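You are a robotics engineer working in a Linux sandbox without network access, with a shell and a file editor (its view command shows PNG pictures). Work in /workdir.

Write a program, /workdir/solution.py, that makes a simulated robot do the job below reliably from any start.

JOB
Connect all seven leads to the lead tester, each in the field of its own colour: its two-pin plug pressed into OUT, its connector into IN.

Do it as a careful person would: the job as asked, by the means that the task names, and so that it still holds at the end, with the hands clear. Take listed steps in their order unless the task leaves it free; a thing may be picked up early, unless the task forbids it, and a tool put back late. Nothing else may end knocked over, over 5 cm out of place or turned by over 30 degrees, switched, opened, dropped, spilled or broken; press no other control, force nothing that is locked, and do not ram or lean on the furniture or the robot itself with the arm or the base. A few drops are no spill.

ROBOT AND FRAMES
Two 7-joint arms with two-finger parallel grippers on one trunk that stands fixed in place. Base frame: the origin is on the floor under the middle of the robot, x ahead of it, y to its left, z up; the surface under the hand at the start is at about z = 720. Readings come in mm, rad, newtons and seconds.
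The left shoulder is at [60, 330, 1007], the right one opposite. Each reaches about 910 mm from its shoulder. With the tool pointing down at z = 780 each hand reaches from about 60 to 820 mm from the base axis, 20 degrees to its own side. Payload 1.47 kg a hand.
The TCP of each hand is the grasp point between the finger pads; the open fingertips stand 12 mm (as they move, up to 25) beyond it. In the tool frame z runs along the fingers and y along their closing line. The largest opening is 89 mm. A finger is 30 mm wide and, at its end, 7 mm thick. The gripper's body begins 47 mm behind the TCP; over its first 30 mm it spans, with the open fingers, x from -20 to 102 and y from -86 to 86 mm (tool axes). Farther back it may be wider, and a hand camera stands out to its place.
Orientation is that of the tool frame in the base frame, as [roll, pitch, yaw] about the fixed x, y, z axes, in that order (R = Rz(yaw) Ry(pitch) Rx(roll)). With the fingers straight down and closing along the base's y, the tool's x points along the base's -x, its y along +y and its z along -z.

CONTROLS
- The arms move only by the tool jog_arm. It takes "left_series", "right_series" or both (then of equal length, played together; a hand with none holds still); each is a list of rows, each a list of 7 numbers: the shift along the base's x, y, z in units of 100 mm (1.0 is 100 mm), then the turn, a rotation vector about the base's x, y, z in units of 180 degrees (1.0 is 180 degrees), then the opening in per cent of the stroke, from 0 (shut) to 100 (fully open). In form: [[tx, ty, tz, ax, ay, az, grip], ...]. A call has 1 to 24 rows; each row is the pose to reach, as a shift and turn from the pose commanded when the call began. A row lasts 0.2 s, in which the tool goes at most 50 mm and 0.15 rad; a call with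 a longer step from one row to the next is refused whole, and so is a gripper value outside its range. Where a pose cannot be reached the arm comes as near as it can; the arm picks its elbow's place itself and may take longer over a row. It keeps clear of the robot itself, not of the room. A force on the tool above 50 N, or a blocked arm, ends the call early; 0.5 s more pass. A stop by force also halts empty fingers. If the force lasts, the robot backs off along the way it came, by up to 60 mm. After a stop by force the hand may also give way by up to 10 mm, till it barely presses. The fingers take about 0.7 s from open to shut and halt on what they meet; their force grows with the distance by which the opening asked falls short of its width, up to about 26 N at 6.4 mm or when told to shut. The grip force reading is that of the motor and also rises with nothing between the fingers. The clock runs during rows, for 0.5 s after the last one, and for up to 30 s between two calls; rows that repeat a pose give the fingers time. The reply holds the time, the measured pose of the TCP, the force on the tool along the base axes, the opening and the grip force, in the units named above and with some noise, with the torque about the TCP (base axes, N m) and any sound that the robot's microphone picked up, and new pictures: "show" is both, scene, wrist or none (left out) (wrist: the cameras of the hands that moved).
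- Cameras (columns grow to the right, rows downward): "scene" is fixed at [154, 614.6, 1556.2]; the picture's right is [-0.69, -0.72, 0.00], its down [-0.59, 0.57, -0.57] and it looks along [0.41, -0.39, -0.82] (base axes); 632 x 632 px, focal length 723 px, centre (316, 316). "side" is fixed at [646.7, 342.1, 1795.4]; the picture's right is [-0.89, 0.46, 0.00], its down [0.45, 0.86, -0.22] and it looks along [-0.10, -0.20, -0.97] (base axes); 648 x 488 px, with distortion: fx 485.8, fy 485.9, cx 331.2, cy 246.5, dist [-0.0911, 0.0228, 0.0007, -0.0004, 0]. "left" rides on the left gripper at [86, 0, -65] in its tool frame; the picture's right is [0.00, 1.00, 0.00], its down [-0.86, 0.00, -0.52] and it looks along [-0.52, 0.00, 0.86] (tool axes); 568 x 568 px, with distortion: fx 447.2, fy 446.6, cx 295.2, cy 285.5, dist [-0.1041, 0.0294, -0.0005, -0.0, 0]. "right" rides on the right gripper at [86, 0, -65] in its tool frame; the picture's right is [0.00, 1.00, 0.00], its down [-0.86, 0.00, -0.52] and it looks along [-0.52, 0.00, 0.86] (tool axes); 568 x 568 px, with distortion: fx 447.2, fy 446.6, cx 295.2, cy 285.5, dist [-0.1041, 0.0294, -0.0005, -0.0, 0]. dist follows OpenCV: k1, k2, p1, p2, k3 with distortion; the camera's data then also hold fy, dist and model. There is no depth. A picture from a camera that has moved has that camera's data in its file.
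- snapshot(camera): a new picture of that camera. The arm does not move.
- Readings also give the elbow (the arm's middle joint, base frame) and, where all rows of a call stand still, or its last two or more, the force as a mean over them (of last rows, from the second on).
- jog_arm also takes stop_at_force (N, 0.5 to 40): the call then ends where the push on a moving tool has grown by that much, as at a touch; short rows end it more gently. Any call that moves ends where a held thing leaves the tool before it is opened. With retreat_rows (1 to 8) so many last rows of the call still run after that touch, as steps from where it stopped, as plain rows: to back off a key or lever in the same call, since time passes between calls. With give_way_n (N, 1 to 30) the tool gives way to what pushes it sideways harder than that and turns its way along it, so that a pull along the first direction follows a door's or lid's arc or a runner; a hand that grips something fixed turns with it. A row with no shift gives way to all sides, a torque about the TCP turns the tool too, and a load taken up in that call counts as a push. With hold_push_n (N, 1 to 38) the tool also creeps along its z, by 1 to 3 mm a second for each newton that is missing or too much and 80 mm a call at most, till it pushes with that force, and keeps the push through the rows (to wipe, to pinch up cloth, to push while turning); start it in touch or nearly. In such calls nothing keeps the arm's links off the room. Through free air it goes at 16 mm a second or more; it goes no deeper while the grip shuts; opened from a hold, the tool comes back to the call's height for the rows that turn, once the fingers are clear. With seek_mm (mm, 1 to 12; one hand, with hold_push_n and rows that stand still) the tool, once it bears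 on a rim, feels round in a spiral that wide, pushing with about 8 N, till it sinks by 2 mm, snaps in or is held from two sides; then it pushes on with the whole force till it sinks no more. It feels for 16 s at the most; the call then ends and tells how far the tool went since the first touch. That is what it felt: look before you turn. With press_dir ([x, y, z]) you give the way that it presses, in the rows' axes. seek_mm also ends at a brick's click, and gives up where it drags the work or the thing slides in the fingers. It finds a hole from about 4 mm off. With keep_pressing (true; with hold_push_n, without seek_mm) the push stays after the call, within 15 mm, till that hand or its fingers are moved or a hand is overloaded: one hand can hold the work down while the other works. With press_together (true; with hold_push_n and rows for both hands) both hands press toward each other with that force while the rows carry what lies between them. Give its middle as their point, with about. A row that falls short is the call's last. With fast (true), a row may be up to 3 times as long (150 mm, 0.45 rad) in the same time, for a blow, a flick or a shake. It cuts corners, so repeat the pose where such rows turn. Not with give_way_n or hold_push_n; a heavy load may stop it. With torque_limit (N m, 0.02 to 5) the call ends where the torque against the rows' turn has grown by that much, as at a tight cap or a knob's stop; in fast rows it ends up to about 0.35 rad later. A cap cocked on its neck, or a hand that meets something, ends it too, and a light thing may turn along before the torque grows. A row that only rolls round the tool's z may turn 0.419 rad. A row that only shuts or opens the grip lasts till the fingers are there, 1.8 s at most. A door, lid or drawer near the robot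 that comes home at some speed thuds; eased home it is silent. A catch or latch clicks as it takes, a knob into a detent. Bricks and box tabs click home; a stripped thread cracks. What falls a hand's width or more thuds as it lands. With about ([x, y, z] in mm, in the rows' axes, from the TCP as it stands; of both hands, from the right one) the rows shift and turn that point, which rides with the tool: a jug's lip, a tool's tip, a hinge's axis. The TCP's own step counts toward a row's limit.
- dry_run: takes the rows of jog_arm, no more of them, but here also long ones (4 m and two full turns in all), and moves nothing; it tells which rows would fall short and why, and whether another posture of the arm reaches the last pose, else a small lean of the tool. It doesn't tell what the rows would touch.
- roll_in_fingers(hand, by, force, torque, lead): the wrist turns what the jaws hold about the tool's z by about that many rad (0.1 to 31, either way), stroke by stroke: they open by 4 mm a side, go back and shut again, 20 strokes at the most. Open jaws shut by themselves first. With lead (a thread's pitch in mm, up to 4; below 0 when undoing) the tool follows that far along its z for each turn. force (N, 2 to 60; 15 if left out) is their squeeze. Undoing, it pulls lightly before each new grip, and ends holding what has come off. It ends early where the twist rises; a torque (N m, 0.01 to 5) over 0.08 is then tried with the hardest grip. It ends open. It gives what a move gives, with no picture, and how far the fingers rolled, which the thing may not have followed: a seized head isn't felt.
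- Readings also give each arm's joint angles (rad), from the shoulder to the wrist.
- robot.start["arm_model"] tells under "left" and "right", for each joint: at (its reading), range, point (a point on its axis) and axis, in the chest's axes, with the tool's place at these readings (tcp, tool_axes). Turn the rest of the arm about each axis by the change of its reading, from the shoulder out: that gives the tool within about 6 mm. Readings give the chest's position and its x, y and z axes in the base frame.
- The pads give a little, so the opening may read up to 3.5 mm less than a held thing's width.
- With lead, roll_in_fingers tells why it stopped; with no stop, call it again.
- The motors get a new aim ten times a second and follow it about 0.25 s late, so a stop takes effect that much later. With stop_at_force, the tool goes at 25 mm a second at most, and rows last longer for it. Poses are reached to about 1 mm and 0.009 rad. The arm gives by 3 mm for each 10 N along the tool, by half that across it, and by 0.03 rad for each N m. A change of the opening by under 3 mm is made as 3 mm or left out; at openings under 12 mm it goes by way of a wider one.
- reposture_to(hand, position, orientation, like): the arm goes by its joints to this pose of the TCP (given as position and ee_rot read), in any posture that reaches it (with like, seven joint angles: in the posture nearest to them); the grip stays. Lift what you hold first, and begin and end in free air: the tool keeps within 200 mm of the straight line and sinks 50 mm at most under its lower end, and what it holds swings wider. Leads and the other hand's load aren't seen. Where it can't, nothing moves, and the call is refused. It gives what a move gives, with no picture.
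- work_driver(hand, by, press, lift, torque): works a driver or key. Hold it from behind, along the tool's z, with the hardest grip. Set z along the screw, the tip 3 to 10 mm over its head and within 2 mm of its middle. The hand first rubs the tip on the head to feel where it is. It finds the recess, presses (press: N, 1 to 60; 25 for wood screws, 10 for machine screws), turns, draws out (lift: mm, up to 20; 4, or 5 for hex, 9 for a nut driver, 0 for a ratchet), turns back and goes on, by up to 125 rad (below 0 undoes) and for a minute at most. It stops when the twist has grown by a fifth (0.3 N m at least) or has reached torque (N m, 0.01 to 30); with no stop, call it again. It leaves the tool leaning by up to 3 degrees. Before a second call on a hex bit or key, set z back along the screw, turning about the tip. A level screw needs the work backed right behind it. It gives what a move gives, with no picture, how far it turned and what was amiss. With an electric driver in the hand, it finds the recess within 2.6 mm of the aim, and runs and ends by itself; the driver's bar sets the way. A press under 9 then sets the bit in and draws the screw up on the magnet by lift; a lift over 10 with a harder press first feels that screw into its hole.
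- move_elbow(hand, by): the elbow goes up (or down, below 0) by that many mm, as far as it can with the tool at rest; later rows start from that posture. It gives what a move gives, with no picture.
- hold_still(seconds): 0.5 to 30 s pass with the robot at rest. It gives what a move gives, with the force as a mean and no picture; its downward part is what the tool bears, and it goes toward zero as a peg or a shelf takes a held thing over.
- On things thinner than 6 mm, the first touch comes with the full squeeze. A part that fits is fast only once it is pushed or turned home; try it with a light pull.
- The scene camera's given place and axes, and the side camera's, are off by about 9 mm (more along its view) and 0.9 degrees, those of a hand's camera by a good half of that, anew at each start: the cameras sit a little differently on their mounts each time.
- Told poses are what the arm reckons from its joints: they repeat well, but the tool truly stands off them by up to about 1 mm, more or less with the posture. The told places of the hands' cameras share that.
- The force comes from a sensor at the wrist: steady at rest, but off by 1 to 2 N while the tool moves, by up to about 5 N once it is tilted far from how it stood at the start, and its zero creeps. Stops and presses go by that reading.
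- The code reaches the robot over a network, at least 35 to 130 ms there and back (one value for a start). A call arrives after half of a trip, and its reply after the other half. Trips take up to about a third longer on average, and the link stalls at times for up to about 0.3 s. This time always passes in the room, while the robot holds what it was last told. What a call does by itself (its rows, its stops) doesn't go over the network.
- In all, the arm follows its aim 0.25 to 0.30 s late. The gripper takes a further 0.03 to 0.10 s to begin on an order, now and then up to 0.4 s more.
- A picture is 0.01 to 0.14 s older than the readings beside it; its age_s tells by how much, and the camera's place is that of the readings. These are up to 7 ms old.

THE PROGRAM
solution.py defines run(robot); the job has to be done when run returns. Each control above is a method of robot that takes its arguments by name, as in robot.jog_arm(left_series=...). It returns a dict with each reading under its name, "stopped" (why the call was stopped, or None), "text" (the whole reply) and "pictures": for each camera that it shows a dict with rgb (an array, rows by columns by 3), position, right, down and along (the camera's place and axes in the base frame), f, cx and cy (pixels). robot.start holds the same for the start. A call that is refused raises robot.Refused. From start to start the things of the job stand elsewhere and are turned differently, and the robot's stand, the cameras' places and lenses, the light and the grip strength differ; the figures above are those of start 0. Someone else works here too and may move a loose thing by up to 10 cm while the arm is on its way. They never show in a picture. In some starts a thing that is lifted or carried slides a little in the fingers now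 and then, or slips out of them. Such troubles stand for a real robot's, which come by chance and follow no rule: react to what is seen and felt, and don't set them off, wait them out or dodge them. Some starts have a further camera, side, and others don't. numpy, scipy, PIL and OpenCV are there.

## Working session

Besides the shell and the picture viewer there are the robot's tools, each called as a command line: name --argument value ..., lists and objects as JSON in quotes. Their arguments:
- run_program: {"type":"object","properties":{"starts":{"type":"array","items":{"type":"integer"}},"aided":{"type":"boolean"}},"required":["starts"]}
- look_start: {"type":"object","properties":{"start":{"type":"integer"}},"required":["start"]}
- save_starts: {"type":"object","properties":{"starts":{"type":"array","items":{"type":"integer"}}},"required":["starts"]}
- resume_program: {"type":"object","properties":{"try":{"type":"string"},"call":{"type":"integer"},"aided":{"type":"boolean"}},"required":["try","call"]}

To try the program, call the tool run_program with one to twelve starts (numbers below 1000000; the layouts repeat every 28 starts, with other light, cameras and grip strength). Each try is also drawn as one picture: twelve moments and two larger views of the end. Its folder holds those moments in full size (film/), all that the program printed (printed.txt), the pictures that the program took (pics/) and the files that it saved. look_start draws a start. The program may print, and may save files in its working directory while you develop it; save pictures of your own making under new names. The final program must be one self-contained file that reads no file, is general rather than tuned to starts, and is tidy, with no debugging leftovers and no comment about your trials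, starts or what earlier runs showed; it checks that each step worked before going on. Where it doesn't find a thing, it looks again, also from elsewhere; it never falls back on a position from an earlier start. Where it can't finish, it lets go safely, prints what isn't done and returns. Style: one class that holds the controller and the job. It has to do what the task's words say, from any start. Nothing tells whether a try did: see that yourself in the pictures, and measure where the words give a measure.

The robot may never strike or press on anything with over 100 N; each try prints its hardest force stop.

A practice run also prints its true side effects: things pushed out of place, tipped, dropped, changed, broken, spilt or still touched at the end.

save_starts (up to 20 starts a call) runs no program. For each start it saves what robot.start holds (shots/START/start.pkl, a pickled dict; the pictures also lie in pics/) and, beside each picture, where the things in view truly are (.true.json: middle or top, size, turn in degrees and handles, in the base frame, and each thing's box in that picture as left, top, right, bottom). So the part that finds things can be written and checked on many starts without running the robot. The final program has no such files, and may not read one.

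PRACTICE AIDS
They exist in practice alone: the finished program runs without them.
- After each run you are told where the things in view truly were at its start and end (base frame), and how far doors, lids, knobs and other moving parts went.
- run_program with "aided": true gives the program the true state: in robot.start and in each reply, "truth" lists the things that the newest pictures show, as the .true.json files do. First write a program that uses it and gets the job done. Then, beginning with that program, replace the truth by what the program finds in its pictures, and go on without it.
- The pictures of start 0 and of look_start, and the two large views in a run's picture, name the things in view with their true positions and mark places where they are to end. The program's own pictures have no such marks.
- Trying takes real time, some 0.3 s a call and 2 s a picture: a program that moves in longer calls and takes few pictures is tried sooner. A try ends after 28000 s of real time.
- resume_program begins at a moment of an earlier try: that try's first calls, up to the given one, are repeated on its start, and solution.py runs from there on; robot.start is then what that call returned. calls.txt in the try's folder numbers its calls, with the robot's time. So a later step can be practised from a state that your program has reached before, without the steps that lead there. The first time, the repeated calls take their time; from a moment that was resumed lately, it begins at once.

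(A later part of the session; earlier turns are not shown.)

```bash
cd /workdir; sed -n 340,670p src/h_job.py
```

```text
            if any(self.ways(hand, way_in(plan['pick'], 70), legs)):
                return dict(plan, route=route, legs=legs)
        return None

    def plan_lifting(self, colour):
        """A plan that takes a lead by one of its ends to the station, or None."""
        plans = [plan for end in self.free_ends(colour) if end in self.loose for seating in (True, False)
                 for plan in self.picks(end, seating)[:40]]
        plans.sort(key=lambda plan: plan['cost'] + self.role_cost(plan['hand'], plan['end']))
        return next(filter(None, (self.completed(plan, self.hanging_routes(plan, plan['pick'])) for plan in plans)), None)

    def plan_seating(self, end):
        """A plan that takes a loose end straight to its socket, or None."""
        for plan in self.picks(end, True) if end in self.loose else ():
            pick, over = plan['pick'], upright(self.tester, *end, TIP[end[1]] + 55) @ plan['grip']
            whole = plan['cost'] < 12 and self.completed(plan, [[shifted(pick, Z * max(TABLE + 150 - pick[2, 3], 40)), over]])
            if whole:
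                return whole
        return None

    # ------------------------------------------------------------ taking up and putting down

    def aim(self, plan):
        """Looks at an end once more from over it; returns the pose for gripping it."""
        hand, end = plan['hand'], plan['end']
        self.visit(hand, way_in(plan['pick'], 70), plan['legs'])
        before = self.loose.pop(end)
        self.guesses[end[0]] = before[:3, 3]
        earlier, view = self.recent.pop(end, []), self.look(hand)
        sights = [sight(one, end[0], self.known_ends(end[0])) for one in [view] + earlier]
        fit = fit_anyhow(sights, end[1], before[:3, 3]) if earlier else fit_part(sights, end[1], before[:3, 3], 'lying')
        part = min(fit['pose'], rolled(fit['pose'], 180), key=lambda part: distance(part, before)[1])
        least = 0.1 if is_near(part, before, 4, 0.12) else 0.35
        if min(fit['likeness'], likeness(sights_of(sights[:1], part[:3, 3]), end[1], part) + 0.15) < least:
            self.loose.pop(mate_of(end), None)
            raise Setback('it is not where it was')
        pick = part @ inverse(before) @ plan['pick']
        pick = shifted(pick, Z * max(TABLE + 1 - lowest(hand_at(pick, plan['width'])), 0))
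        if not is_near(part, before, 8, 0.35) or room_for_fingers(pick, plan['width'], packed(self.solids(None))) < -0.5:
            self.loose.pop(mate_of(end), None)
            self.look_closely(end[0], part[:3, 3])
            raise Setback('it does not lie as it seemed to')
        return pick

    def grip(self, hold):
        """Shuts the fingers round an end."""
        self.go(hold['hand'], opening=0)
        error = self.gap(hold['hand']) - hold['width']
        if not -2 < error < 8:
            raise Setback('the fingers have not got it')
        self.held[hold['hand']] = dict(hold, seating=hold['seating'] and error < 1.5)

    def take(self, plan):
        """Takes a loose end and carries it along the plan's route."""
        hand, pick = plan['hand'], self.aim(plan)
        self.loose.pop(mate_of(plan['end']), None)
        self.failed_picks.append(pick)
        self.go(hand, way_in(pick, 25), opening=plan['width'] + 14, step=15)
        self.go(hand, pick, stop_at_force=8)
        self.grip(plan)
        self.go(hand, *plan['route'], step=30)

    def pull_out(self, end):
        """Takes a seated end out again, to start its lead afresh."""
        for hand in sorted(HANDS, key=lambda hand: self.role_cost(hand, end)):
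            hold = self.air_hold(hand, end)
            home, solids = upright(self.tester, *end, SEATED[end[1]]) @ hold['grip'], packed(self.room)
            if self.visit(hand, home @ pose(-110 * Z), [([home, shifted(home, 50 * Z)], hold['width'] + 14, solids)]):
                self.loose.pop(mate_of(end), None)
                self.go(hand, home @ pose(-70 * Z), opening=hold['width'] + 12, step=15)
                self.go(hand, home, stop_at_force=12)
                self.grip(hold)
                self.seated.discard(end)
                return self.go(hand, shifted(home, 50 * Z), step=5)
        raise Setback('the hands cannot get at it')

    def withdraw(self, hand):
        """Opens the fingers a little, draws them off what they held, and lifts the hand clear."""
        self.held.pop(hand, None)
        self.move(hand, opening=min(self.gap(hand) + 9, OPEN))
        self.move(hand, self.tool(hand) @ pose(-55 * Z), step=20)
        tool = self.tool(hand)
        aside = (-40, SIDE[hand] * 70 * (other(hand) in self.held), max(TABLE + 260 - tool[2, 3], 0))
        self.run_any(hand, [[pose(tool[:3, 3] + aside, facing(heading))] for heading in (yaw_of(tool), -SIDE[hand] * 2.8)])
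        self.move(hand, opening=OPEN)

    def put_down(self, hand):
        """Lays a held end on the table in front of the tester and lets go of it."""
        end, tool = self.held[hand]['end'], self.tool(hand)
        if len(self.held) == 2:
            self.go_together(self.abreast())
            place = self.tool(hand)[:3, 3]
        elif mate_of(end) in self.seated:
            place = apply(self.tester, socket_place(end[0], 'plug') + (-190, 0, 0))
        else:
            place = self.hanging_place(hand) - (0, SIDE[hand] * 140, 0)
        tool, routes = self.tool(hand), []
        for x, y in ((0, 0), (-50, 0), (0, 50), (0, -50), (50, 0), (-50, 50), (-50, -50), (-90, 0)):
            down = pose((place[0] + x, place[1] + y, TABLE + 45), facing(yaw_of(tool)))
            routes.append([shifted(tool, Z * max(TABLE + 170 - tool[2, 3], 0)), shifted(down, 130 * Z), down])
        if self.run_any(hand, routes, step=30):
            self.move(hand, shifted(self.tool(hand), -18 * Z), stop_at_force=3)
        self.guesses[end[0]] = self.tool(hand)[:3, 3]
        self.withdraw(hand)
        self.park(hand)

    # ------------------------------------------------------------ taking an end that hangs

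    def wait_till_still(self, hand):
        """Waits until nothing swings in the picture of a hand's camera."""
        for _ in range(12):
            pictures = [self.picture(hand)['rgb']]
            for seconds in (0.5, 0.7):
                self.now = self.robot.hold_still(seconds=seconds)
                pictures.append(self.picture(hand)['rgb'])
                if differ(pictures[0], pictures[-1]):
                    break
            else:
                return
            self.now = self.robot.hold_still(seconds=6)

    def see_hanging(self, hand, end):
        """The pose of the end that hangs from the other hand, with its upper face toward the robot."""
        place = self.hanging_place(other(hand))
        for slope, reach in ((0.9, 300), (1.2, 320), (0.8, 380)):
            if self.visit(hand, looking_at(place, unit(np.array([slope, 0, -1])), reach, np.pi + SIDE[hand] * 0.4)):
                self.wait_till_still(other(hand))
                views, room = [self.look(other(hand)), self.look(hand)], box_points(110, 110, -70, 70, 5) + place
                for fit in best_fits(views, end, room, 2, self.known_ends(end[0]), 'hanging')[:1]:
                    if fit['likeness'] > 0.3 and fit['pose'][2, 0] < -0.7:
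                        return min(fit['pose'], rolled(fit['pose'], 180), key=lambda part: part[0, 2])
        raise Setback('its hanging end is not in sight')

    def present(self, holder, part):
        """Moves the holding hand so that the hanging end comes to its place and faces the robot."""
        change, way = SIDE[holder] * -0.2 - np.arctan2(-part[1, 2], -part[0, 2]), self.hanging_place(holder) - part[:3, 3]
        routes = [[pose(part[:3, 3] + way * share, turn(Z * angle * share)) @ pose(-part[:3, 3]) @ self.tool(holder)
                   for share in (0.25, 0.5, 0.75, 1)] for angle in (change, change - np.sign(change) * np.pi)]
        if not self.run_any(holder, routes, step=12, swing=0.1):
            self.park(other(holder))
            self.run_any(holder, routes, step=12, swing=0.1)

    def catch(self, hand):
        """Takes the end that hangs from the other hand."""
        holder = other(hand)
        hold = self.air_hold(hand, mate_of(self.held[holder]['end']))
        if self.tool(holder)[2, 3] < HANGING - 120:
            self.park(hand)
            if not self.run_any(holder, self.hanging_routes(self.held[holder], self.tool(holder)), step=30):
                raise Setback('the hand cannot lift it')
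        self.straighten(holder)
        for _ in range(3):
            part, solids = self.see_hanging(hand, hold['end']), packed(self.solids(hand))
            for skew in (0, 12, -12):
                pick = rolled(part, skew) @ hold['grip']
                legs = [([pick @ pose(-70 * Z)], OPEN, solids), ([pick], hold['width'] + 30, solids)]
                if pick[0, 2] > 0.4 and rehearse(self.chains[hand], self.joints(hand), legs) is not None:
                    self.go(hand, pick @ pose(-70 * Z), opening=hold['width'] + 30)
                    self.go(hand, pick, step=20)
                    return self.grip(hold)
            self.present(holder, part)
        raise Setback('its hanging end cannot be got at')

    # ------------------------------------------------------------ seating the ends

    def holder(self, kind):
        return next(hand for hand, hold in self.held.items() if hold['end'][1] == kind)

    def over_socket(self, hand, x, y, z):
        """The tool pose that holds an end upright, its tip at a place (tester's axes) from its socket."""
        hold = self.held[hand]
        return shifted(upright(self.tester, *hold['end'], TIP[hold['end'][1]]) @ hold['grip'], self.tester[:3, :3] @ (x, y, z))

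    def abreast(self):
        """Stages that bring both hands side by side in front of the tester, their cameras toward the robot."""
        lower, upper = sorted(HANDS, key=lambda hand: self.tool(hand)[2, 3])
        middle, top = self.hanging_place(upper), self.tool(upper)
        apart = np.clip(abs(top - self.tool(lower))[1, 3] - 145, 25, 75)
        first, last = (apart, top[2, 3] - middle[2] - 10, unwound(upper, yaw_of(top))), (75, 190, -SIDE[upper] * 2.8)
        stages = [{upper: pose(middle + (55, SIDE[upper] * y, z), facing(heading)),
                   lower: pose(middle + (10, SIDE[lower] * 145, 100 - z / 10), facing(-SIDE[lower] * 2.8, -z / 700))}
                  for y, z, heading in np.linspace(first, last, 4)]
        return [[stage[hand] for hand in HANDS] for stage in stages]

    def gather(self):
        """Brings the plug before its field, and the connector to where it waits."""
        hand, waiting = self.holder('plug'), self.holder('connector')
        end = self.held[hand]['end']
        for (x, y), lean, front in itertools.product(WAITING_PLACES[end[0] != FIELDS[0]:], (0, -0.35), (-95, -60)):
            wait = pose(apply(self.tester, socket_place(*end) + (x, SIDE[waiting] * y, 140)), facing(-SIDE[waiting] * 2.7, lean))
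            way = [self.over_socket(hand, *place) for place in ((front, 0, 70), (front, 0, 7), (0, 0, 7), (0, 0, -15))]
            stages = self.abreast() + [[plug if one == hand else wait for one in HANDS] for plug in way]
            if rehearse_together([self.chains[one] for one in HANDS], [self.joints(one) for one in HANDS], (28, 28),
                                 stages, self.solids(None)):
                self.go_together(stages[:-3])
                self.check_tester(hand)
                return self.go(hand, *way[1:3], step=20)
        raise Setback('the hands cannot bring it to its field')

    def check_tester(self, hand):
        view = self.look(hand)
        if not len(see_openings(view, self.tester, 4)[0]) and not panel_shows(view, self.tester):
            self.tester_known = False
            raise Setback('the tester is not where it was')

    def sweep(self, hand):
        """Pushes any cord off the socket with the tip of the held end, just over the panel."""
        start, stop = (-28, 42) if self.held[hand]['end'][1] == 'plug' else (-20, 22)
        self.go(hand, self.over_socket(hand, start, 0, 20), self.over_socket(hand, start, 0, 9), step=15)
        self.move(hand, self.over_socket(hand, start, 0, -8), step=2, stop_at_force=2)
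        height = min((self.tool(hand) - self.over_socket(hand, 0, 0, 0))[2, 3] + 2.5, 10)
        self.go(hand, self.over_socket(hand, start, 0, height))
        self.move(hand, self.over_socket(hand, stop, 0, height), stop_at_force=5)

    def press_in(self, hand):
        """Feels for the socket, presses the held end home and lets go of it."""
        self.look(hand)
        for attempt, reach in enumerate((4, 5, 11)):
            if attempt == 1:
                self.sweep(hand)
            self.go(hand, self.over_socket(hand, 0, 0, reach + 1), step=20)
            self.move(hand, rest=1, hold_push_n=28, press_dir=[0, 0, -1], seek_mm=reach)
            if 'heard: snap' in self.now['text']:
                self.seated.add(self.held[hand]['end'])
                return self.withdraw(hand)
            self.go(hand, shifted(self.tool(hand), 22 * Z), step=8)
        self.go(hand, self.over_socket(hand, -40, 0, 70))
        self.held[hand]['seating'] = False

    def seat_plug(self):
        hand = self.holder('plug')
        self.gather()
        self.press_in(hand)
        self.park(hand)

    def seat_connector(self):
        hand = self.holder('connector')
        side = 50 * np.clip(apply(inverse(self.over_socket(hand, 0, 0, 0)), self.tool(hand)[:3, 3])[1] / 50, -1, 1)
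        ways = [((-20, side, 65), (-30, 0, 7), (0, 0, 7)), ((0, side / 2, 65), (0, 0, 7)), ((0, 0, 65), (0, 0, 7))]
        if self.run_any(hand, [[self.over_socket(hand, *place) for place in way] for way in ways], step=25):
            self.press_in(hand)
        else:
            self.held[hand]['seating'] = False

    # ------------------------------------------------------------ the whole job

    def advance(self, colour):
        """Does the next step for a lead."""
        ends = self.free_ends(colour)
        unfit = [hand for hand, hold in self.held.items() if not hold['seating']]
        if not self.held:
            if not any(end in self.loose for end in ends):
                self.locate(colour)
            plan = self.plan_lifting(colour) if len(ends) == 2 else ends[0][1] == 'connector' and self.plan_seating(ends[0])
            if plan:
                self.take(plan)
            elif len(ends) == 1:
                self.pull_out(mate_of(ends[0]))
            else:
                raise Setback('the hands cannot get at it' if any(end in self.loose for end in ends) else 'it is not in sight')
        elif len(ends) == 1:
            self.put_down(*unfit) if unfit else self.seat_connector()
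        elif len(self.held) == 1:
            (hand, hold), = self.held.items()
            self.catch(other(hand)) if self.role_cost(hand, hold['end']) < 40 else self.put_down(hand)
        else:
            unfit = [hand for hand in unfit if self.air_hold(hand, self.held[hand]['end'])['seating']]
            self.put_down(unfit[0]) if unfit else self.seat_plug()

    def recover(self):
        """After a setback: draws the empty hands back; what is still held is put down, unless the other end slipped."""
        slipped = [hand for hand, hold in self.held.items() if self.gap(hand) < hold['width'] - 5]
        for hand in slipped:
            self.guesses[self.held.pop(hand)['end'][0]] = self.tool(hand)[:3, 3]
        for hand in HANDS:
            if hand not in self.held and self.openings[hand] < OPEN:
                self.withdraw(hand)
        for hand in [] if slipped else list(self.held):
            self.park(other(hand))
            self.put_down(hand)

    def attempt(self, step, *arguments):
        """Runs a step; False, with the reason printed, where it meets a setback."""
        try:
            step(*arguments)
        except (Setback, self.robot.Refused) as setback:
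            print(*arguments, 'setback:', setback)
            return False
        return True

    def connect(self, colour):
        setbacks = 0
        for _ in range(30):
            if not self.free_ends(colour) or setbacks == 6:
                break
            if not (self.attempt(self.advance, colour) if self.tester_known else self.attempt(self.take_stock)):
                setbacks += 1
                any(self.attempt(self.recover) for _ in range(3))
        for hand in list(self.held):
            if not self.attempt(self.put_down, hand):
                self.attempt(self.withdraw, hand)

    def inspect(self):
        """Looks over the tester; ends whose socket shows empty no longer count as seated."""
        for hand in HANDS:
            for x in (0.35, 0.0):
                view = self.view_of(hand, apply(self.tester, (-28, SIDE[hand] * 70, 0)), self.tester[:3, :3] @ (x, 0, -1), 340)
                for index in see_openings(view, self.tester, 2.5)[0] if view else ():
                    self.seated.discard((FIELDS[index // 3], 'connector' if index % 3 == 2 else 'plug'))

    def undone(self):
        return [end for colour in FIELDS for end in self.free_ends(colour)]

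    def run(self):
        for _ in range(3):
            for colour in FIELDS:
                self.connect(colour)
            if self.tester_known and self.attempt(self.inspect) and not self.undone():
                break
        for hand in HANDS:
            self.attempt(self.park, hand)
        print('Not done: ' + ', '.join(map(' '.join, self.undone())) if self.undone() else 'All seven leads are connected.')


def run(robot):
    LeadJob(robot).run()
```

```bash
cd /workdir; cat src/d_parts.py src/e_see.py
```

```text
# ---------------------------------------------------------------- the ends of a lead
# A part's frame: x toward its tip, y along its width. Each piece of it is a tube of sections
# (x, half width, half thickness) with a squareness, a sideways offset and a material.

PIN = [(9.5, 2, 2), (25.5, 2, 2), (27, 1, 1)]
BARREL = [(11.5, 4, 4), (26, 4, 4)]
CORD = ([(-42, 2.2, 2.2), (-27, 2.2, 2.2)], 2, 0, 'plastic')
PIECES = {
    'plug': [([(-27, 9.6, 7.5), (-23, 8.8, 7.5), (-18.5, 8.9, 7.5), (-11.5, 13.4, 7.5), (9.5, 14, 7.5)], 12, 0, 'plastic'),
             (PIN, 2, -PIN_OFFSET, 'brass'), (PIN, 2, PIN_OFFSET, 'brass'), CORD],
    'connector': [([(-26, 3.3, 3.3), (-15, 4.6, 4.6), (-15, 9, 5.5), (-13, 10.5, 7), (10, 10.5, 7), (11.5, 9, 5.5)],
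                   5, 0, 'plastic'), (BARREL, 2, -4, 'plastic'), (BARREL, 2, 4, 'plastic'), CORD]}
TIP = {'plug': 27.0, 'connector': 26.0}
WIDTH = {'plug': 28.0, 'connector': 21.0}
LYING = {'plug': 7.5, 'connector': 7.0}


def even_points(line, step):
    """A polyline resampled in even steps of at most step."""
    along = np.append(0, np.cumsum(np.linalg.norm(np.diff(line, axis=0), axis=1)))
    at = np.linspace(0, along[-1], max(int(np.ceil(along[-1] / step)), 4) + 1)
    return np.stack([np.interp(at, along, column) for column in np.transpose(line)], 1)


def tube(sections, squareness, offset, step):
    """Middles and outward area vectors of the facets of a closed tube."""
    sections = np.array([(sections[0][0], 0, 0), *sections, (sections[-1][0], 0, 0)], float)
    angle = np.linspace(0, 2 * np.pi, 97)
    ring = np.stack([np.cos(angle), np.sin(angle)], 1)
    size = sections[:, 1:].max(0)
    ring = even_points(size * ring / np.linalg.norm(ring, squareness, axis=1, keepdims=True), step) / size
    profile = np.vstack([even_points(part, step)[k:] for k, part in ((0, sections[:2]), (1, sections[1:-1]),
                                                                     (1, sections[-2:]))])
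    mesh = np.concatenate([np.repeat(profile[:, None, :1], len(ring), 1), profile[:, None, 1:] * ring], -1)
    a, b, c, d = mesh[:-1, :-1], mesh[:-1, 1:], mesh[1:, 1:], mesh[1:, :-1]
    return ((a + b + c + d) / 4 + Y * offset).reshape(-1, 3), np.cross(c - a, d - b).reshape(-1, 3) / 2


def part_skin(kind, step):
    """Facets of a part: middles, area vectors, and whether each is of brass."""
    tubes = [tube(sections, squareness, offset, step) for sections, squareness, offset, _ in PIECES[kind]]
    brass = [np.full(len(points), piece[3] == 'brass') for (points, _), piece in zip(tubes, PIECES[kind])]
    return np.vstack([t[0] for t in tubes]), np.vstack([t[1] for t in tubes]), np.concatenate(brass)


SKINS = {kind: (part_skin(kind, 4.5), part_skin(kind, 2.0)) for kind in PIECES}
BLOCKS = {kind: [tube(*piece[:3], 3.0)[0] for piece in pieces] for kind, pieces in PIECES.items()}


def part_blocks(kind, part):
    """The pieces of a part at a pose, each as a set of points in the base frame."""
    return [apply(part, points) for points in BLOCKS[kind]]


# ---------------------------------------------------------------- seeing the leads
# Colours are taken relative to the bare table beside them: mean contrast() and the spread of its brightness.

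TABLE_TINT = np.array([-0.45, -0.10, -0.01])
TINTS = {'grey': (-0.05, 0.10, 0.08, 0.20), 'green': (-0.45, -0.42, -0.08, 0.22), 'brown': (-0.55, 0.36, -0.22, 0.22),
         'blue': (-0.21, -0.25, 0.70, 0.22), 'white': (0.52, 0.08, 0.05, 0.16), 'red': (-0.37, 1.00, -0.46, 0.22),
         'black': (-0.85, 0.09, 0.08, 0.20), 'brass': (0.0, 0.24, -0.48, 0.35),
         'table': (0.0, 0.0, 0.0, 0.14), 'shadow': (-0.38, 0.0, 0.0, 0.22), 'sunlit': (0.35, 0.03, -0.07, 0.22),
         'casing': (-0.35, -0.16, 0.30, 0.30)}
DAYLIGHT = np.array([0.0, -0.022, 0.06])
# What a lead's plastic may pass for in a sheen or in shade, and how much that counts for it.
KIN = {'black': {'grey': 0.4}, 'grey': {'white': 0.1, 'black': -0.2}, 'white': {'grey': 0.2}, 'green': {},
       'brown': {'red': 0.1, 'black': -0.2}, 'red': {'brown': 0.2}, 'blue': {}}


def panel_white(view, tester):
    """Samples of contrast() on the plain rim of the tester's top."""
    pixels = project(view['pose'], apply(tester, grid(-79, 28, -120, 120, 1)[::107, ::48]))
    return list(sample(contrast(view['rgb']), pixels)[open_sight(view, pixels)])


def cast_on_tester(view, tester):
    """For each pixel the depth at which it meets the tester (huge if it misses), and that point in its frame."""
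    camera = (inverse(tester) @ view['pose']).astype(np.float32)
    rays = cv2.transform(RAYS, camera[:3, :3])
    rays[rays == 0] = 1e-9
    low, high = ((np.float32(corner) - camera[:3, 3]) / rays for corner in
                 ((TESTER_NEAR - 1, -TESTER_END - 1, -TESTER_HEIGHT), (TESTER_FAR + 1, TESTER_END + 1, 0)))
    enter, leave = np.minimum(low, high).max(-1), np.maximum(low, high).min(-1)
    depth = np.where((enter < leave) & (enter > 0), enter, np.float32(9999))
    return depth, camera[:3, 3] + rays * depth[..., None]


def table_shade(colours, bare, white):
    """The colour that the table has, or would have, at each pixel."""
    small, bare = (cv2.resize(a, None, fx=0.125, fy=0.125, interpolation=cv2.INTER_AREA)
                   for a in (colours, bare.astype(np.float32)))
    shade = np.zeros_like(small) + (white + TABLE_TINT).astype(np.float32)
    for blur, spread in ((14, (0.5, 0.06, 0.1)), (7, (0.3, 0.04, 0.07)), (4, (0.18, 0.03, 0.05))):
        weight = (bare * np.exp(-0.5 * (((small - shade) / spread) ** 2).sum(-1))).astype(np.float32)[..., None]
        shade = ((cv2.GaussianBlur(small * weight, (0, 0), blur) + 0.01 * shade)
                 / (cv2.GaussianBlur(weight, (0, 0), blur)[..., None] + 0.01))
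    return cv2.resize(shade, (SIZE, SIZE))


def unlikeness(tint, name):
    """Squared distance of each pixel's tint from a material's, in units of its spread."""
    *mean, spread = TINTS[name]
    hue = np.array([0, mean[1], mean[2]])
    cover = (np.diag([spread, 0.025, 0.03]) ** 2 + np.diag([0, 1, 1]) * (0.08 ** 2 * hue @ hue)
             + 0.05 * np.outer(hue, hue) + np.outer(DAYLIGHT, DAYLIGHT))
    whiten = np.linalg.cholesky(np.linalg.inv(cover)).T
    return cv2.transform(cv2.transform(tint, np.c_[whiten, -whiten @ mean]) ** 2, np.ones((1, 3)))


def classify(view, tester, white):
    """Adds to a view each pixel's material, how sure that is, and where the tester shows."""
    smooth = cv2.GaussianBlur(view['rgb'].astype(np.float32), (0, 0), 0.9)
    colours = contrast(smooth)
    view['depth'], view['hit'] = cast_on_tester(view, tester)
    tint = colours - table_shade(colours, (view['blind'] == 0) & (view['depth'] > 9000), white)
    apart = {name: unlikeness(tint, name) for name in TINTS}
    apart['white'] -= np.clip((smooth[..., 1] - 205) / 3, 0, 8) * (tint[..., 0] > 0.15)
    table = np.stack([*apart.values(), np.full((SIZE, SIZE), 14, np.float32)])
    best, second = np.partition(table, 1, axis=0)[:2]
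    view['evidence'] = {name: np.clip((np.where(apart[name] == best, second, best) - apart[name]) * 20, -100, 100)
                        .astype(np.int8) for name in (*FIELDS, 'brass')}
    view['bare'] = ((np.minimum(np.minimum(apart['table'], apart['shadow']), apart['sunlit']) == best)
                    & (colours[..., 1] < white[1]))
    return view


def sight(view, colour, known=()):
    """Two maps from -1 to 1 (0: can't tell): does a pixel show this lead's plastic, and does it show brass?

    Known parts, given as (kind, pose), are blanked out."""
    plastic, brass = (view['evidence'][name].astype(np.float32) / 100 for name in (colour, 'brass'))
    brass = np.maximum(brass, np.minimum(plastic, -0.01))
    for name, worth in KIN[colour].items():
        plastic = np.where(view['evidence'][name] > -20, np.maximum(plastic, worth), plastic)
    own_field = np.abs(view['hit'][..., 1] - socket_place(colour, 'plug')[1]) < 24
    alike = (view['depth'] < 9000) & (view['hit'][..., 2] > -4) & (own_field | (colour in ('white', 'grey')))
    maps = np.stack([np.where(alike, np.minimum(plastic, 0.1), plastic), brass], -1)
    for kind, part in known:
        maps[cv2.dilate(covered(view, *part_blocks(kind, part)), np.ones((5, 5), np.uint8)) > 0] = -0.3
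    maps[view['blind'] > 0] = 0
    return {'view': view, 'maps': maps, 'matrix': LENS @ inverse(view['pose'])[:3], 'eye': view['pose'][:3, 3]}


def sights_of(sights, place):
    """The sights that show a place, less the pixels in which the tester stands before it."""
    out = []
    for s in sights:
        u, v, depth = s['matrix'] @ np.append(place, 1)
        if depth > 40 and -15 < min(u, v) / depth and max(u, v) / depth < SIZE + 15:
            out.append(dict(s, maps=s['maps'] * (s['view']['depth'] > depth - 25)[..., None], scale=FOCUS / depth))
    return out


def softened(sights, blur):
    return [dict(s, maps=cv2.GaussianBlur(s['maps'], (0, 0), blur * s['scale'])) for s in sights]


def look_up(maps, homogeneous):
    depth = np.maximum(homogeneous[..., 2, :], 1.0)
    return cv2.remap(maps, homogeneous[..., 0, :] / depth, homogeneous[..., 1, :] / depth, cv2.INTER_LINEAR)


def pose_scores(sights, skin, poses):
    """The evidence (mm2) within the part's outline, summed over the sights, for each of many poses."""
    points, areas, brass = skin
    corners = np.vstack([points.T, np.ones(len(points))]).astype(np.float32)
    facets = np.vstack([areas.T, -(points * areas).sum(1)]).astype(np.float32)
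    total = np.zeros(len(poses))
    for s in sights:
        eye = np.einsum('nji,nj->ni', poses[:, :3, :3], s['eye'] - poses[:, :3, 3])
        shown = np.maximum(np.c_[eye, np.ones(len(eye))].astype(np.float32) @ facets, 0)
        values = look_up(s['maps'], ((s['matrix'] @ poses).astype(np.float32).reshape(-1, 4) @ corners)
                         .reshape(len(poses), 3, -1))
        total += (shown * np.where(brass, 1.5 * values[..., 1], values[..., 0])).sum(1) / np.linalg.norm(eye, axis=1)
    bottom = (poses[:, 2].astype(np.float32) @ corners).min(1)
    return total - 8.0 * len(sights) * np.maximum(TABLE - 1 - bottom, 0) ** 2


def many_moves(sixes):
    out = np.tile(np.eye(4), (len(sixes), 1, 1))
    out[:, :3, :3], out[:, :3, 3] = Rotation.from_rotvec(sixes[:, 3:]).as_matrix(), sixes[:, :3]
    return out


def climb(sights, skin, part, spread, rounds, count, stiffness=0.0):
    """Score and pose of the best fit near a pose, by a random search that narrows; spread is in the part's frame."""
    random = np.random.default_rng(0)
    mean, shape = np.zeros(6), np.eye(6)
    for _ in range(rounds):
        half = random.standard_normal((count // 2, 6)) @ np.linalg.cholesky(shape).T
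        tries = mean + np.vstack([half, -half])
        scores = pose_scores(sights, skin, part @ many_moves(tries * spread)) - stiffness * (tries ** 2).sum(1)
        best = tries[np.argsort(-scores)[:count // 6]]
        shape = 0.3 * shape + 0.7 * (best - mean).T @ (best - mean) / len(best) + 1e-6 * np.eye(6)
        mean = best.mean(0)
    part = part @ small_move(mean * spread)
    return pose_scores(sights, skin, part[None])[0], part


def likeness(sights, kind, part):
    """How well a pose explains the pictures: up to 1, high where the outline is filled and stands free."""
    sums, counts = np.zeros(3), np.zeros(3)
    blocks = list(zip(part_blocks(kind, part), PIECES[kind]))
    for s in sights:
        body, pins = (covered(s['view'], *(block for block, piece in blocks if piece[3] == made_of)) > 0
                      for made_of in ('plastic', 'brass'))
        away = cv2.distanceTransform((~(body | pins)).astype(np.uint8), cv2.DIST_L2, 3)
        ring = (away > 1.5 * s['scale']) & (away < 5 * s['scale'])
        for k, values in enumerate((s['maps'][body, 0], -s['maps'][ring, 0], s['maps'][pins & ~body, 1])):
            sums[k] += values.sum()
            counts[k] += np.count_nonzero(values)
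    fill, free, pins = sums / (counts + 30)
    return min(fill, fill / 2 + free - 0.5) + (0.4 * min(pins - 0.3, 0) if kind == 'plug' else 0)


def lumps(sights, places, count):
    """Those of the places at which the sights show a lump of the lead's colour."""
    votes, seen = np.zeros(len(places)), np.zeros(len(places))
    corners = np.pad(np.vstack([places.T, np.ones(len(places))]), ((0, 0), (0, -len(places) % 1000)), mode='edge')
    for s in sights:
        known = (s['maps'][..., 0] != 0).astype(np.float32)
        scale = FOCUS / max(1.2 * (s['eye'][2] - TABLE), 180)
        inner, outer = (cv2.GaussianBlur(s['maps'][..., 0] + known, (0, 0), 5.5 * scale),
                        cv2.blur(s['maps'][..., 0] + known, (int(90 * scale),) * 2))
        at = (s['matrix'] @ corners).astype(np.float32)
        lump, known, depth = look_up(np.stack([inner - outer, known, s['view']['depth']], -1),
                                     at.reshape(3, -1, 1000).swapaxes(0, 1)).reshape(-1, 3)[:len(places)].T
        known = known * (depth > at[2, :len(places)] - 5)
        votes += lump * known
        seen += known
    votes, found = votes / (seen + 0.7), []
    while len(found) < count and votes.max() > 0.15:
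        found.append(places[np.argmax(votes)])
        votes[np.linalg.norm(places - found[-1], axis=1) < 24] = 0
    return found


def fit_part(sights, kind, place, stance):
    """The best pose of a part near a place: 'lying' flat on the table, 'hanging' by its cord, or turned in 'any' way."""
    sights, lying = sights_of(sights, place), stance == 'lying'
    freedom = np.array([1, 1, 0, 0, 0, 1]) if lying else np.ones(6)
    sixes = np.c_[np.random.default_rng(0).normal(0, 3, (1200, 3)), Rotation.random(1200, random_state=0).as_rotvec()]
    if lying:
        place, sixes[:, 5] = np.append(place[:2], TABLE + LYING[kind]), np.linspace(0, 2 * np.pi, len(sixes))
    seeds = pose(place) @ many_moves(sixes[::4 if lying else 1] * freedom) @ pose(X * 4)
    if stance == 'hanging':
        seeds = pose(place, turn(Y * np.pi / 2)) @ many_moves(sixes * (3, 1.5, 1.5, 1, 0.06, 0.06))
    soft = softened(sights, 2.0)
    seeds = list(seeds[np.argsort(-pose_scores(soft, SKINS[kind][0], seeds))[:9 if stance == 'any' else 3]])
    seeds += [] if stance == 'hanging' else [part @ pose(-8 * X, turn(Z * np.pi)) for part in seeds[:2]]
    fits = [climb(soft, SKINS[kind][0], part, freedom * (3, 3, 3, 0.4, 0.2, 0.2), 5, 60) for part in seeds]
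    seeds = [part for _, part in sorted(fits, key=lambda fit: -fit[0])[:2 if lying else 3]]
    seeds += [] if lying else [rolled(seeds[0], degrees) for degrees in (45, 90, 135)]
    sharp = softened(sights, 0.8)
    score, part = max((climb(sharp, SKINS[kind][1], part, freedom * (1, 1, 1, 0.15, 0.06, 0.06), 5 if lying else 9, 72)
                       for part in seeds), key=lambda fit: fit[0])
    return {'pose': part, 'score': score, 'likeness': likeness(sights, kind, part)}


def fit_anyhow(sights, kind, place):
    """The best pose of a part near a place; it is taken to lie flat unless another pose fits clearly better."""
    flat, free = (fit_part(sights, kind, place, stance) for stance in ('lying', 'any'))
    return flat if flat['score'] > 0.95 * free['score'] else free


def best_fits(views, end, room, count, known, stance=None):
    """Fits of an end to the lumps of its colour among some places, the likeliest first."""
    sights = [sight(view, end[0], known) for view in views]
    fits = [fit_part(sights, end[1], lump, stance) if stance else fit_anyhow(sights, end[1], lump)
            for lump in lumps(sights, room[room[:, 2] > TABLE + 4], count)]
    return sorted((fit for fit in fits if fit['likeness'] > 0.15), key=lambda fit: -fit['likeness'])


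def differ(first, second):
    """Has anything moved between two pictures of a camera at rest?"""
    change = cv2.GaussianBlur(np.log((first + 20.0) / (second + 20.0)), (0, 0), 2)
    return (np.abs(change - change.mean((0, 1))).max(-1) > 0.07).sum() > 25
```

```bash
cd /workdir; cat dev/fake.py dev/xdev.py dev/full.py dev/mk.sh dev/e13.py dev/last.sh dev/vm.py dev/sum.py
```

```text
"""Kinematic stand-in for the robot, with perception replaced by known poses."""
import sys; sys.path.insert(0,'/workdir/dev')
import os,pickle,glob,time,traceback
for f in sorted(glob.glob('/workdir/src/[a-m]*.py')): exec(compile(open(f).read(),f,'exec'))
np.set_printoptions(precision=1,suppress=True,linewidth=200)
class Fake:
    class Refused(Exception): pass
    def __init__(s,start):
        s.start=start; s.ch={h:arm_chain(start,h) for h in HANDS}; s.q={h:PARKED.copy() for h in HANDS}; s.gap={h:OPEN for h in HANDS}
        s.width={h:0 for h in HANDS}; s.start=dict(start,**s.state()); s.n=0; s.trouble=[]
    def state(s,text=''):
        r={'stopped':None,'text':text}
        for h in HANDS:
            T=arm_at(s.ch[h],s.q[h])[0]
            r.update({h+'_position':T[:3,3],h+'_ee_rot':Rotation.from_matrix(T[:3,:3]).as_euler('xyz'),h+'_joint angles':s.q[h].tolist(),h+'_finger_gap':s.gap[h],h+'_ft_force':[0,0,0]})
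        return r
    def jog_arm(s,**k):
        s.n+=1
        for h in HANDS:
            T=arm_at(s.ch[h],s.q[h])[0]
            for r in k.get(h+'_series',[]):
                r=np.array(r); g=pose(T[:3,3]+r[:3]*100,turn(r[3:6]*np.pi)@T[:3,:3])
                s.q[h],at,_=follow(s.ch[h],s.q[h],g); s.gap[h]=r[6]*OPEN/100 if r[6] else s.width[h]
                if not is_near(at,g,3,0.03): s.trouble.append((s.n,h,g[:3,3].round(),s.q[h].round(2).tolist())); break
        return s.state('heard: snap')
    def reposture_to(s,hand,position,orientation,like):
        s.n+=1; s.q[hand]=np.array(like); return s.state()
    def hold_still(s,seconds): return s.state()
class Dry(LeadJob):
    def look(s,hand): return {'hand':hand}
    def aim(s,plan):
        s.visit(plan['hand'],way_in(plan['pick'],70),plan['legs']); s.loose.pop(plan['end']); return plan['pick']
    def grip(s,hold): s.robot.width[hold['hand']]=hold['width']; LeadJob.grip(s,hold); s.txt+=f" {hold['hand'][0].upper()}{hold['end'][1][0]}{'' if hold['seating'] else '~'}"
    def check_tester(s,hand): pass
    def wait_till_still(s,hand): pass
    def locate(s,colour):
        for k,(e,g) in enumerate(zip(s.free_ends(colour),(0,150))):
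            p=s.guesses.get(colour,np.array([400,0,0])); s.loose[e]=flat_pose(p[0],p[1]-np.sign(p[1])*-g,TABLE+LYING[e[1]],np.pi-2*k)
    def put_down(s,hand): s.txt+=' down'+hand[0].upper(); LeadJob.put_down(s,hand)
    def pull_out(s,end): s.txt+=' pull'; LeadJob.pull_out(s,end)
    def attempt(s,step,*a):
        WHY.clear()
        try: step(*a)
        except Setback as e:
            s.txt+=f' [{e}]'+''.join('\n     '+w[:190] for w in [w for w in WHY if w!='ok'][:V])+'\n'*bool(V); return False
        return True
V=int(os.environ.get('V',0))
def best_fits(views,end,room,count,known,stance):
    s=JOB; A=[h for h in s.held][0]; T=s.tool(A); p=T@inverse(s.held[A]['grip']); d=unit(-p[:3,0]*(1,1,0))
    n=turn(Z*s.offset)@d
    return [{'likeness':1,'pose':pose(T[:3,3]+d*65-310*Z,np.c_[-Z,np.cross(n,-Z),n])}]
def dry(d,n):
    st=pickle.load(open(f"/workdir/shots/{int(d.split('start')[1])%28}/start.pkl",'rb'))
    j=Dry(Fake(st)); S=pickle.load(open(f'/workdir/runs/{d}/state{n:03d}.pkl','rb'))
    for k in ('tester','room','loose','tester_known'): setattr(j,k,S[k])
    j.offset=0; return j
def play(j,offsets=(0,0.7,-0.7)):
    global JOB; JOB=j; out=[]
    for i,c in enumerate(FIELDS):
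        j.offset=offsets[i%len(offsets)]; j.txt=c; t=time.time()
        j.connect(c)
        if j.free_ends(c): j.txt+=' FAILED'; j.seated|={(c,k) for k in PIECES}
        if j.robot.trouble: j.txt+=f' TROUBLE {j.robot.trouble[0]}'; j.robot.trouble=[]
        out.append(j.txt+(f' {time.time()-t:.0f}s' if time.time()-t>6 else ''))
    return ' | '.join(out)
exec(open('/workdir/dev/why.py').read())
if __name__=='__main__':
    for d,n in (('016_start0',36),('016_start1',37),('016_start2',37),('016_start3',37)): print(d,play(dry(d,n)))

import time,pickle,builtins,traceback,os
_log=open('log.txt','w')
np.set_printoptions(precision=1,suppress=True,linewidth=250)
def log(*a): builtins.print(*a,file=_log,flush=True)
def P(T): return f"{T[:3,3]} x={np.round(T[:3,0]*100).astype(int)} z={np.round(T[:3,2]*100).astype(int)}"
def brief(a):
    if isinstance(a,np.ndarray) and a.shape==(4,4): return '<'+P(a)+'>'
    if isinstance(a,dict):
        if 'likeness' in a: return f"fit(like={a['likeness']:.2f} score={a['score']:.0f} {P(a['pose'])})"
        return 'view' if 'rgb' in a else a['hand']+str(a.get('end','')) if 'pick' not in a else 'plan('+a['hand']+' '+a['end'][1]+('' if a['seating'] else '~')+' pick '+P(a['pick'])+' grip '+P(a['grip'])+f" w={a['width']} cost={a['cost']:.1f}"+(' place '+str(a['place']) if 'place' in a else '')+')'
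    if isinstance(a,(list,tuple)):
        if len(a) and isinstance(a[0],dict) and 'rgb' in a[0]: return f'{len(a)}views'
        if len(a) and isinstance(a[0],tuple) and len(a[0])==3 and isinstance(a[0][0],list): return 'legs'
        return '('+','.join(map(brief,a))+')'
    if isinstance(a,float): return f'{a:.2f}'
    if isinstance(a,np.ndarray) and a.size>20: return 'array'
    return str(a)
class Spy:
    def __init__(s,robot,n=0): s.r=robot; s.n=n; s.start=robot.start; s.Refused=robot.Refused; s.truth={}; s.t0=time.time()
    def __getattr__(s,name):
        def call(**kw):
            t=time.time(); s.n+=1
            try: r=getattr(s.r,name)(**kw)
            except s.r.Refused as e: log(f'#{s.n} {name} REFUSED {e}'); raise
            if r.get('truth'): s.truth={x['name']:x for x in r['truth']}
            h=kw.get('hand') or ('left' if 'left_series' in kw else 'right' if 'right_series' in kw else None)
            if name=='hold_still' and kw['seconds']>2: log(f"    #{s.n} hold t={r['time_s']:.0f} real={time.time()-t:.1f}")
            if h and name!='dry_run':
                extra=[l for l in r['text'].split('\n') if not l.startswith(('left','right','chest','time_s'))]
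                log(f"    #{s.n} {name[:3]} {h[0]} n={len(kw.get(h+'_series',[]))} t={r['time_s']:.0f} real={time.time()-t:.1f}/{time.time()-s.t0:.0f} p={r[h+'_position']} F={r[h+'_ft_force']} gap={r[h+'_finger_gap']} q={r[h+'_joint angles']}",*extra)
            return r
        return call
def traced(cls,*names):
    for name in names:
        def wrap(f,name=name):
            def g(s,*a,**k):
                log(f'>{name}',*map(brief,a)); t=time.time()
                try: r=f(s,*a,**k)
                except Setback as e: log(f'<{name} SETBACK {e}'); raise
                if r is not None: log(f'<{name}',brief(r),f'[{time.time()-t:.1f}s]')
                return r
            return g
        if hasattr(cls,name): setattr(cls,name,wrap(getattr(cls,name)))
_look=LeadJob.look
def look(s,hand):
    v=_look(s,hand); n=s.robot.n
    pickle.dump({**{k:v[k] for k in ('rgb','outside','told','pose','hand','tool','gap')},'truth':list(s.robot.truth.values()),'tester':s.tester,'white':s.whites.get(hand)},open(f'v{n:03d}_{hand[0]}.pkl','wb'))
    c=getattr(s,'_colour',None)
    log(f'    #{n} look {hand}',*[f"{k}:{t['centre']} yaw {t['yaw']} tilt {t.get('tilt')}" for k in ('plug','connector') for t in [s.robot.truth.get(f'{c} lead {k}')] if t])
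    return v
LeadJob.look=look
SKIP=('robot','now','chains','recent')
def keep(s): pickle.dump({k:v for k,v in vars(s).items() if k not in SKIP},open(f'state{s.robot.n:03d}.pkl','wb')); log(f'STATE {s.robot.n}')
_put=LeadJob.advance
def advance(s,colour):
    s._colour=colour; keep(s); return _put(s,colour)
LeadJob.advance=advance
_bf=best_fits
def best_fits(*a):
    r=_bf(*a); log('      fits',len(a[0]),a[1],brief(r[:2])); return r
exec(open('/workdir/dev/trace.py').read())
def resumed(robot,d,n):
    j=LeadJob(Spy(robot,n)); vars(j).update(pickle.load(open(f'/workdir/runs/{d}/state{n:03d}.pkl','rb')))
    j.recent={}; j.chains={h:arm_chain(pickle.load(open(f"/workdir/shots/{int(d.split('start')[1])%28}/start.pkl",'rb')) if 'arm_model' not in robot.start else robot.start,h) for h in HANDS}
    return j
def stock(j):
    log('tester',P(j.tester),{h:brief(m) for h,m in j.mounts.items()})
    for e,p in j.loose.items(): log(e,P(p))
def run(robot):
    j=LeadJob(Spy(robot))
    try: j.run()
    except Exception: log(traceback.format_exc())
    keep(j); log('END',j.undone())
cat src/[a-m]*.py dev/xdev.py $1 > solution.py
def scene(j):
    r=j.robot.snapshot(camera='scene')['pictures']['scene']['rgb']; pickle.dump({'rgb':cv2.resize(r,(640,640))},open(f'v{j.robot.n:03d}_s.pkl','wb'))
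def run(robot):
    j=resumed(robot,'016_start1',37); j.held={}; j.guesses={}
    try:
        for c in ORDER:
            for _ in range(6):
                if j.free_ends(c): j.advance(c)
            h=[h for h in HANDS if j.is_out(h)][0]
            j.view_of(h,apply(j.tester,(-20,0,30)),j.tester[:3,:3]@(0.35,0,-1),400)
    except Exception: log(traceback.format_exc())
    keep(j)
d=$(ls -dt runs/* | head -1); echo $d; cut -c1-${W:-230} $d/log.txt | grep -v "${X:-xxxx}" | tail -${N:-100}; python3 dev/vw.py $d "$@"
import sys; sys.path.insert(0,'/workdir/dev')
import pickle,glob,os,cv2,numpy as np
from mont import mont
cols,size=int(sys.argv[1]),int(sys.argv[2]); fs=[];names=[]
for a in sys.argv[3:]:
    if ':' in a: t,s=a.split(':'); d=f'/workdir/runs/{t}_start{s}'; allf=sorted(glob.glob(d+'/v*.pkl'),key=lambda f:int(os.path.basename(f)[1:].split('_')[0])); num=[int(os.path.basename(f)[1:].split('_')[0]) for f in allf]; continue
    if '-' in a: lo,hi=map(int,a.split('-')); sel=[f for f,n in zip(allf,num) if lo<=n<=hi]
    else: sel=[[f for f,n in zip(allf,num) if n<=int(a)][-1]]
    fs+=sel; names+=[s+':'+os.path.basename(f)[1:-4] for f in sel]
def im(f):
    a=pickle.load(open(f,'rb'))['rgb']; return (255*(a/255.)**0.8).astype(np.uint8)[...,::-1].copy()
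cv2.imwrite('/workdir/view/a.png',mont([im(f) for f in fs],cols,size,names))
import sys,glob,re,os
for d in sorted(glob.glob(f'runs/{sys.argv[1]}_start*'),key=lambda d:int(d.split('start')[1])):
    if not os.path.exists(d+'/log.txt'): print(d,'no log'); continue
    L=open(d+'/log.txt').read().split('\n'); out=[]; n=0; last=''
    for l in L:
        m=re.match(r'\s+#(\d+) ',l)
        if m: n=int(m[1])
        m=re.search(r't=(\d+) real=\S+/(\d+)',l)
        if m: last=f'sim {m[1]} real {m[2]}'
        if l.startswith('>advance') and (not out or cur!=l): cur=l; out.append(' | '+l.split()[1])
        if l.startswith('>aim'): out.append(' '+l.split(',')[1][0]+l.split('plan(')[1][0].upper()+('m' if ' place ' in l else '')+('t' if re.search('w=1[45]',l) else ''))
        if l.startswith('PRINT') and 'lead:' in l: out.append(f' [{n}:'+l.split('lead: ')[1].replace('stopped in row','row')[:60]+']')
        if 'first touch' in l and 'heard: snap' not in l: out.append(f' <nosnap {n}>')
        if 'heard:' in l and 'heard: snap' not in l: out.append(f" <{n} {l.split('heard: ')[1][:12]}>")
        if l.startswith('<press_in True'): out.append('+')
        if l.startswith('>inspect'): out.append(' INSPECT')
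        if l.startswith('Traceback'): out.append(' CRASH')
        if l.startswith('END'): out.append(' '+l)
    s=''.join(out); s=re.sub(r'( \[\d+:the hands cannot get at it\]){2,}',r'\1*',s)
    print(d,last,n,'calls',s[:int(os.environ.get('W',1500))],'\n')
```

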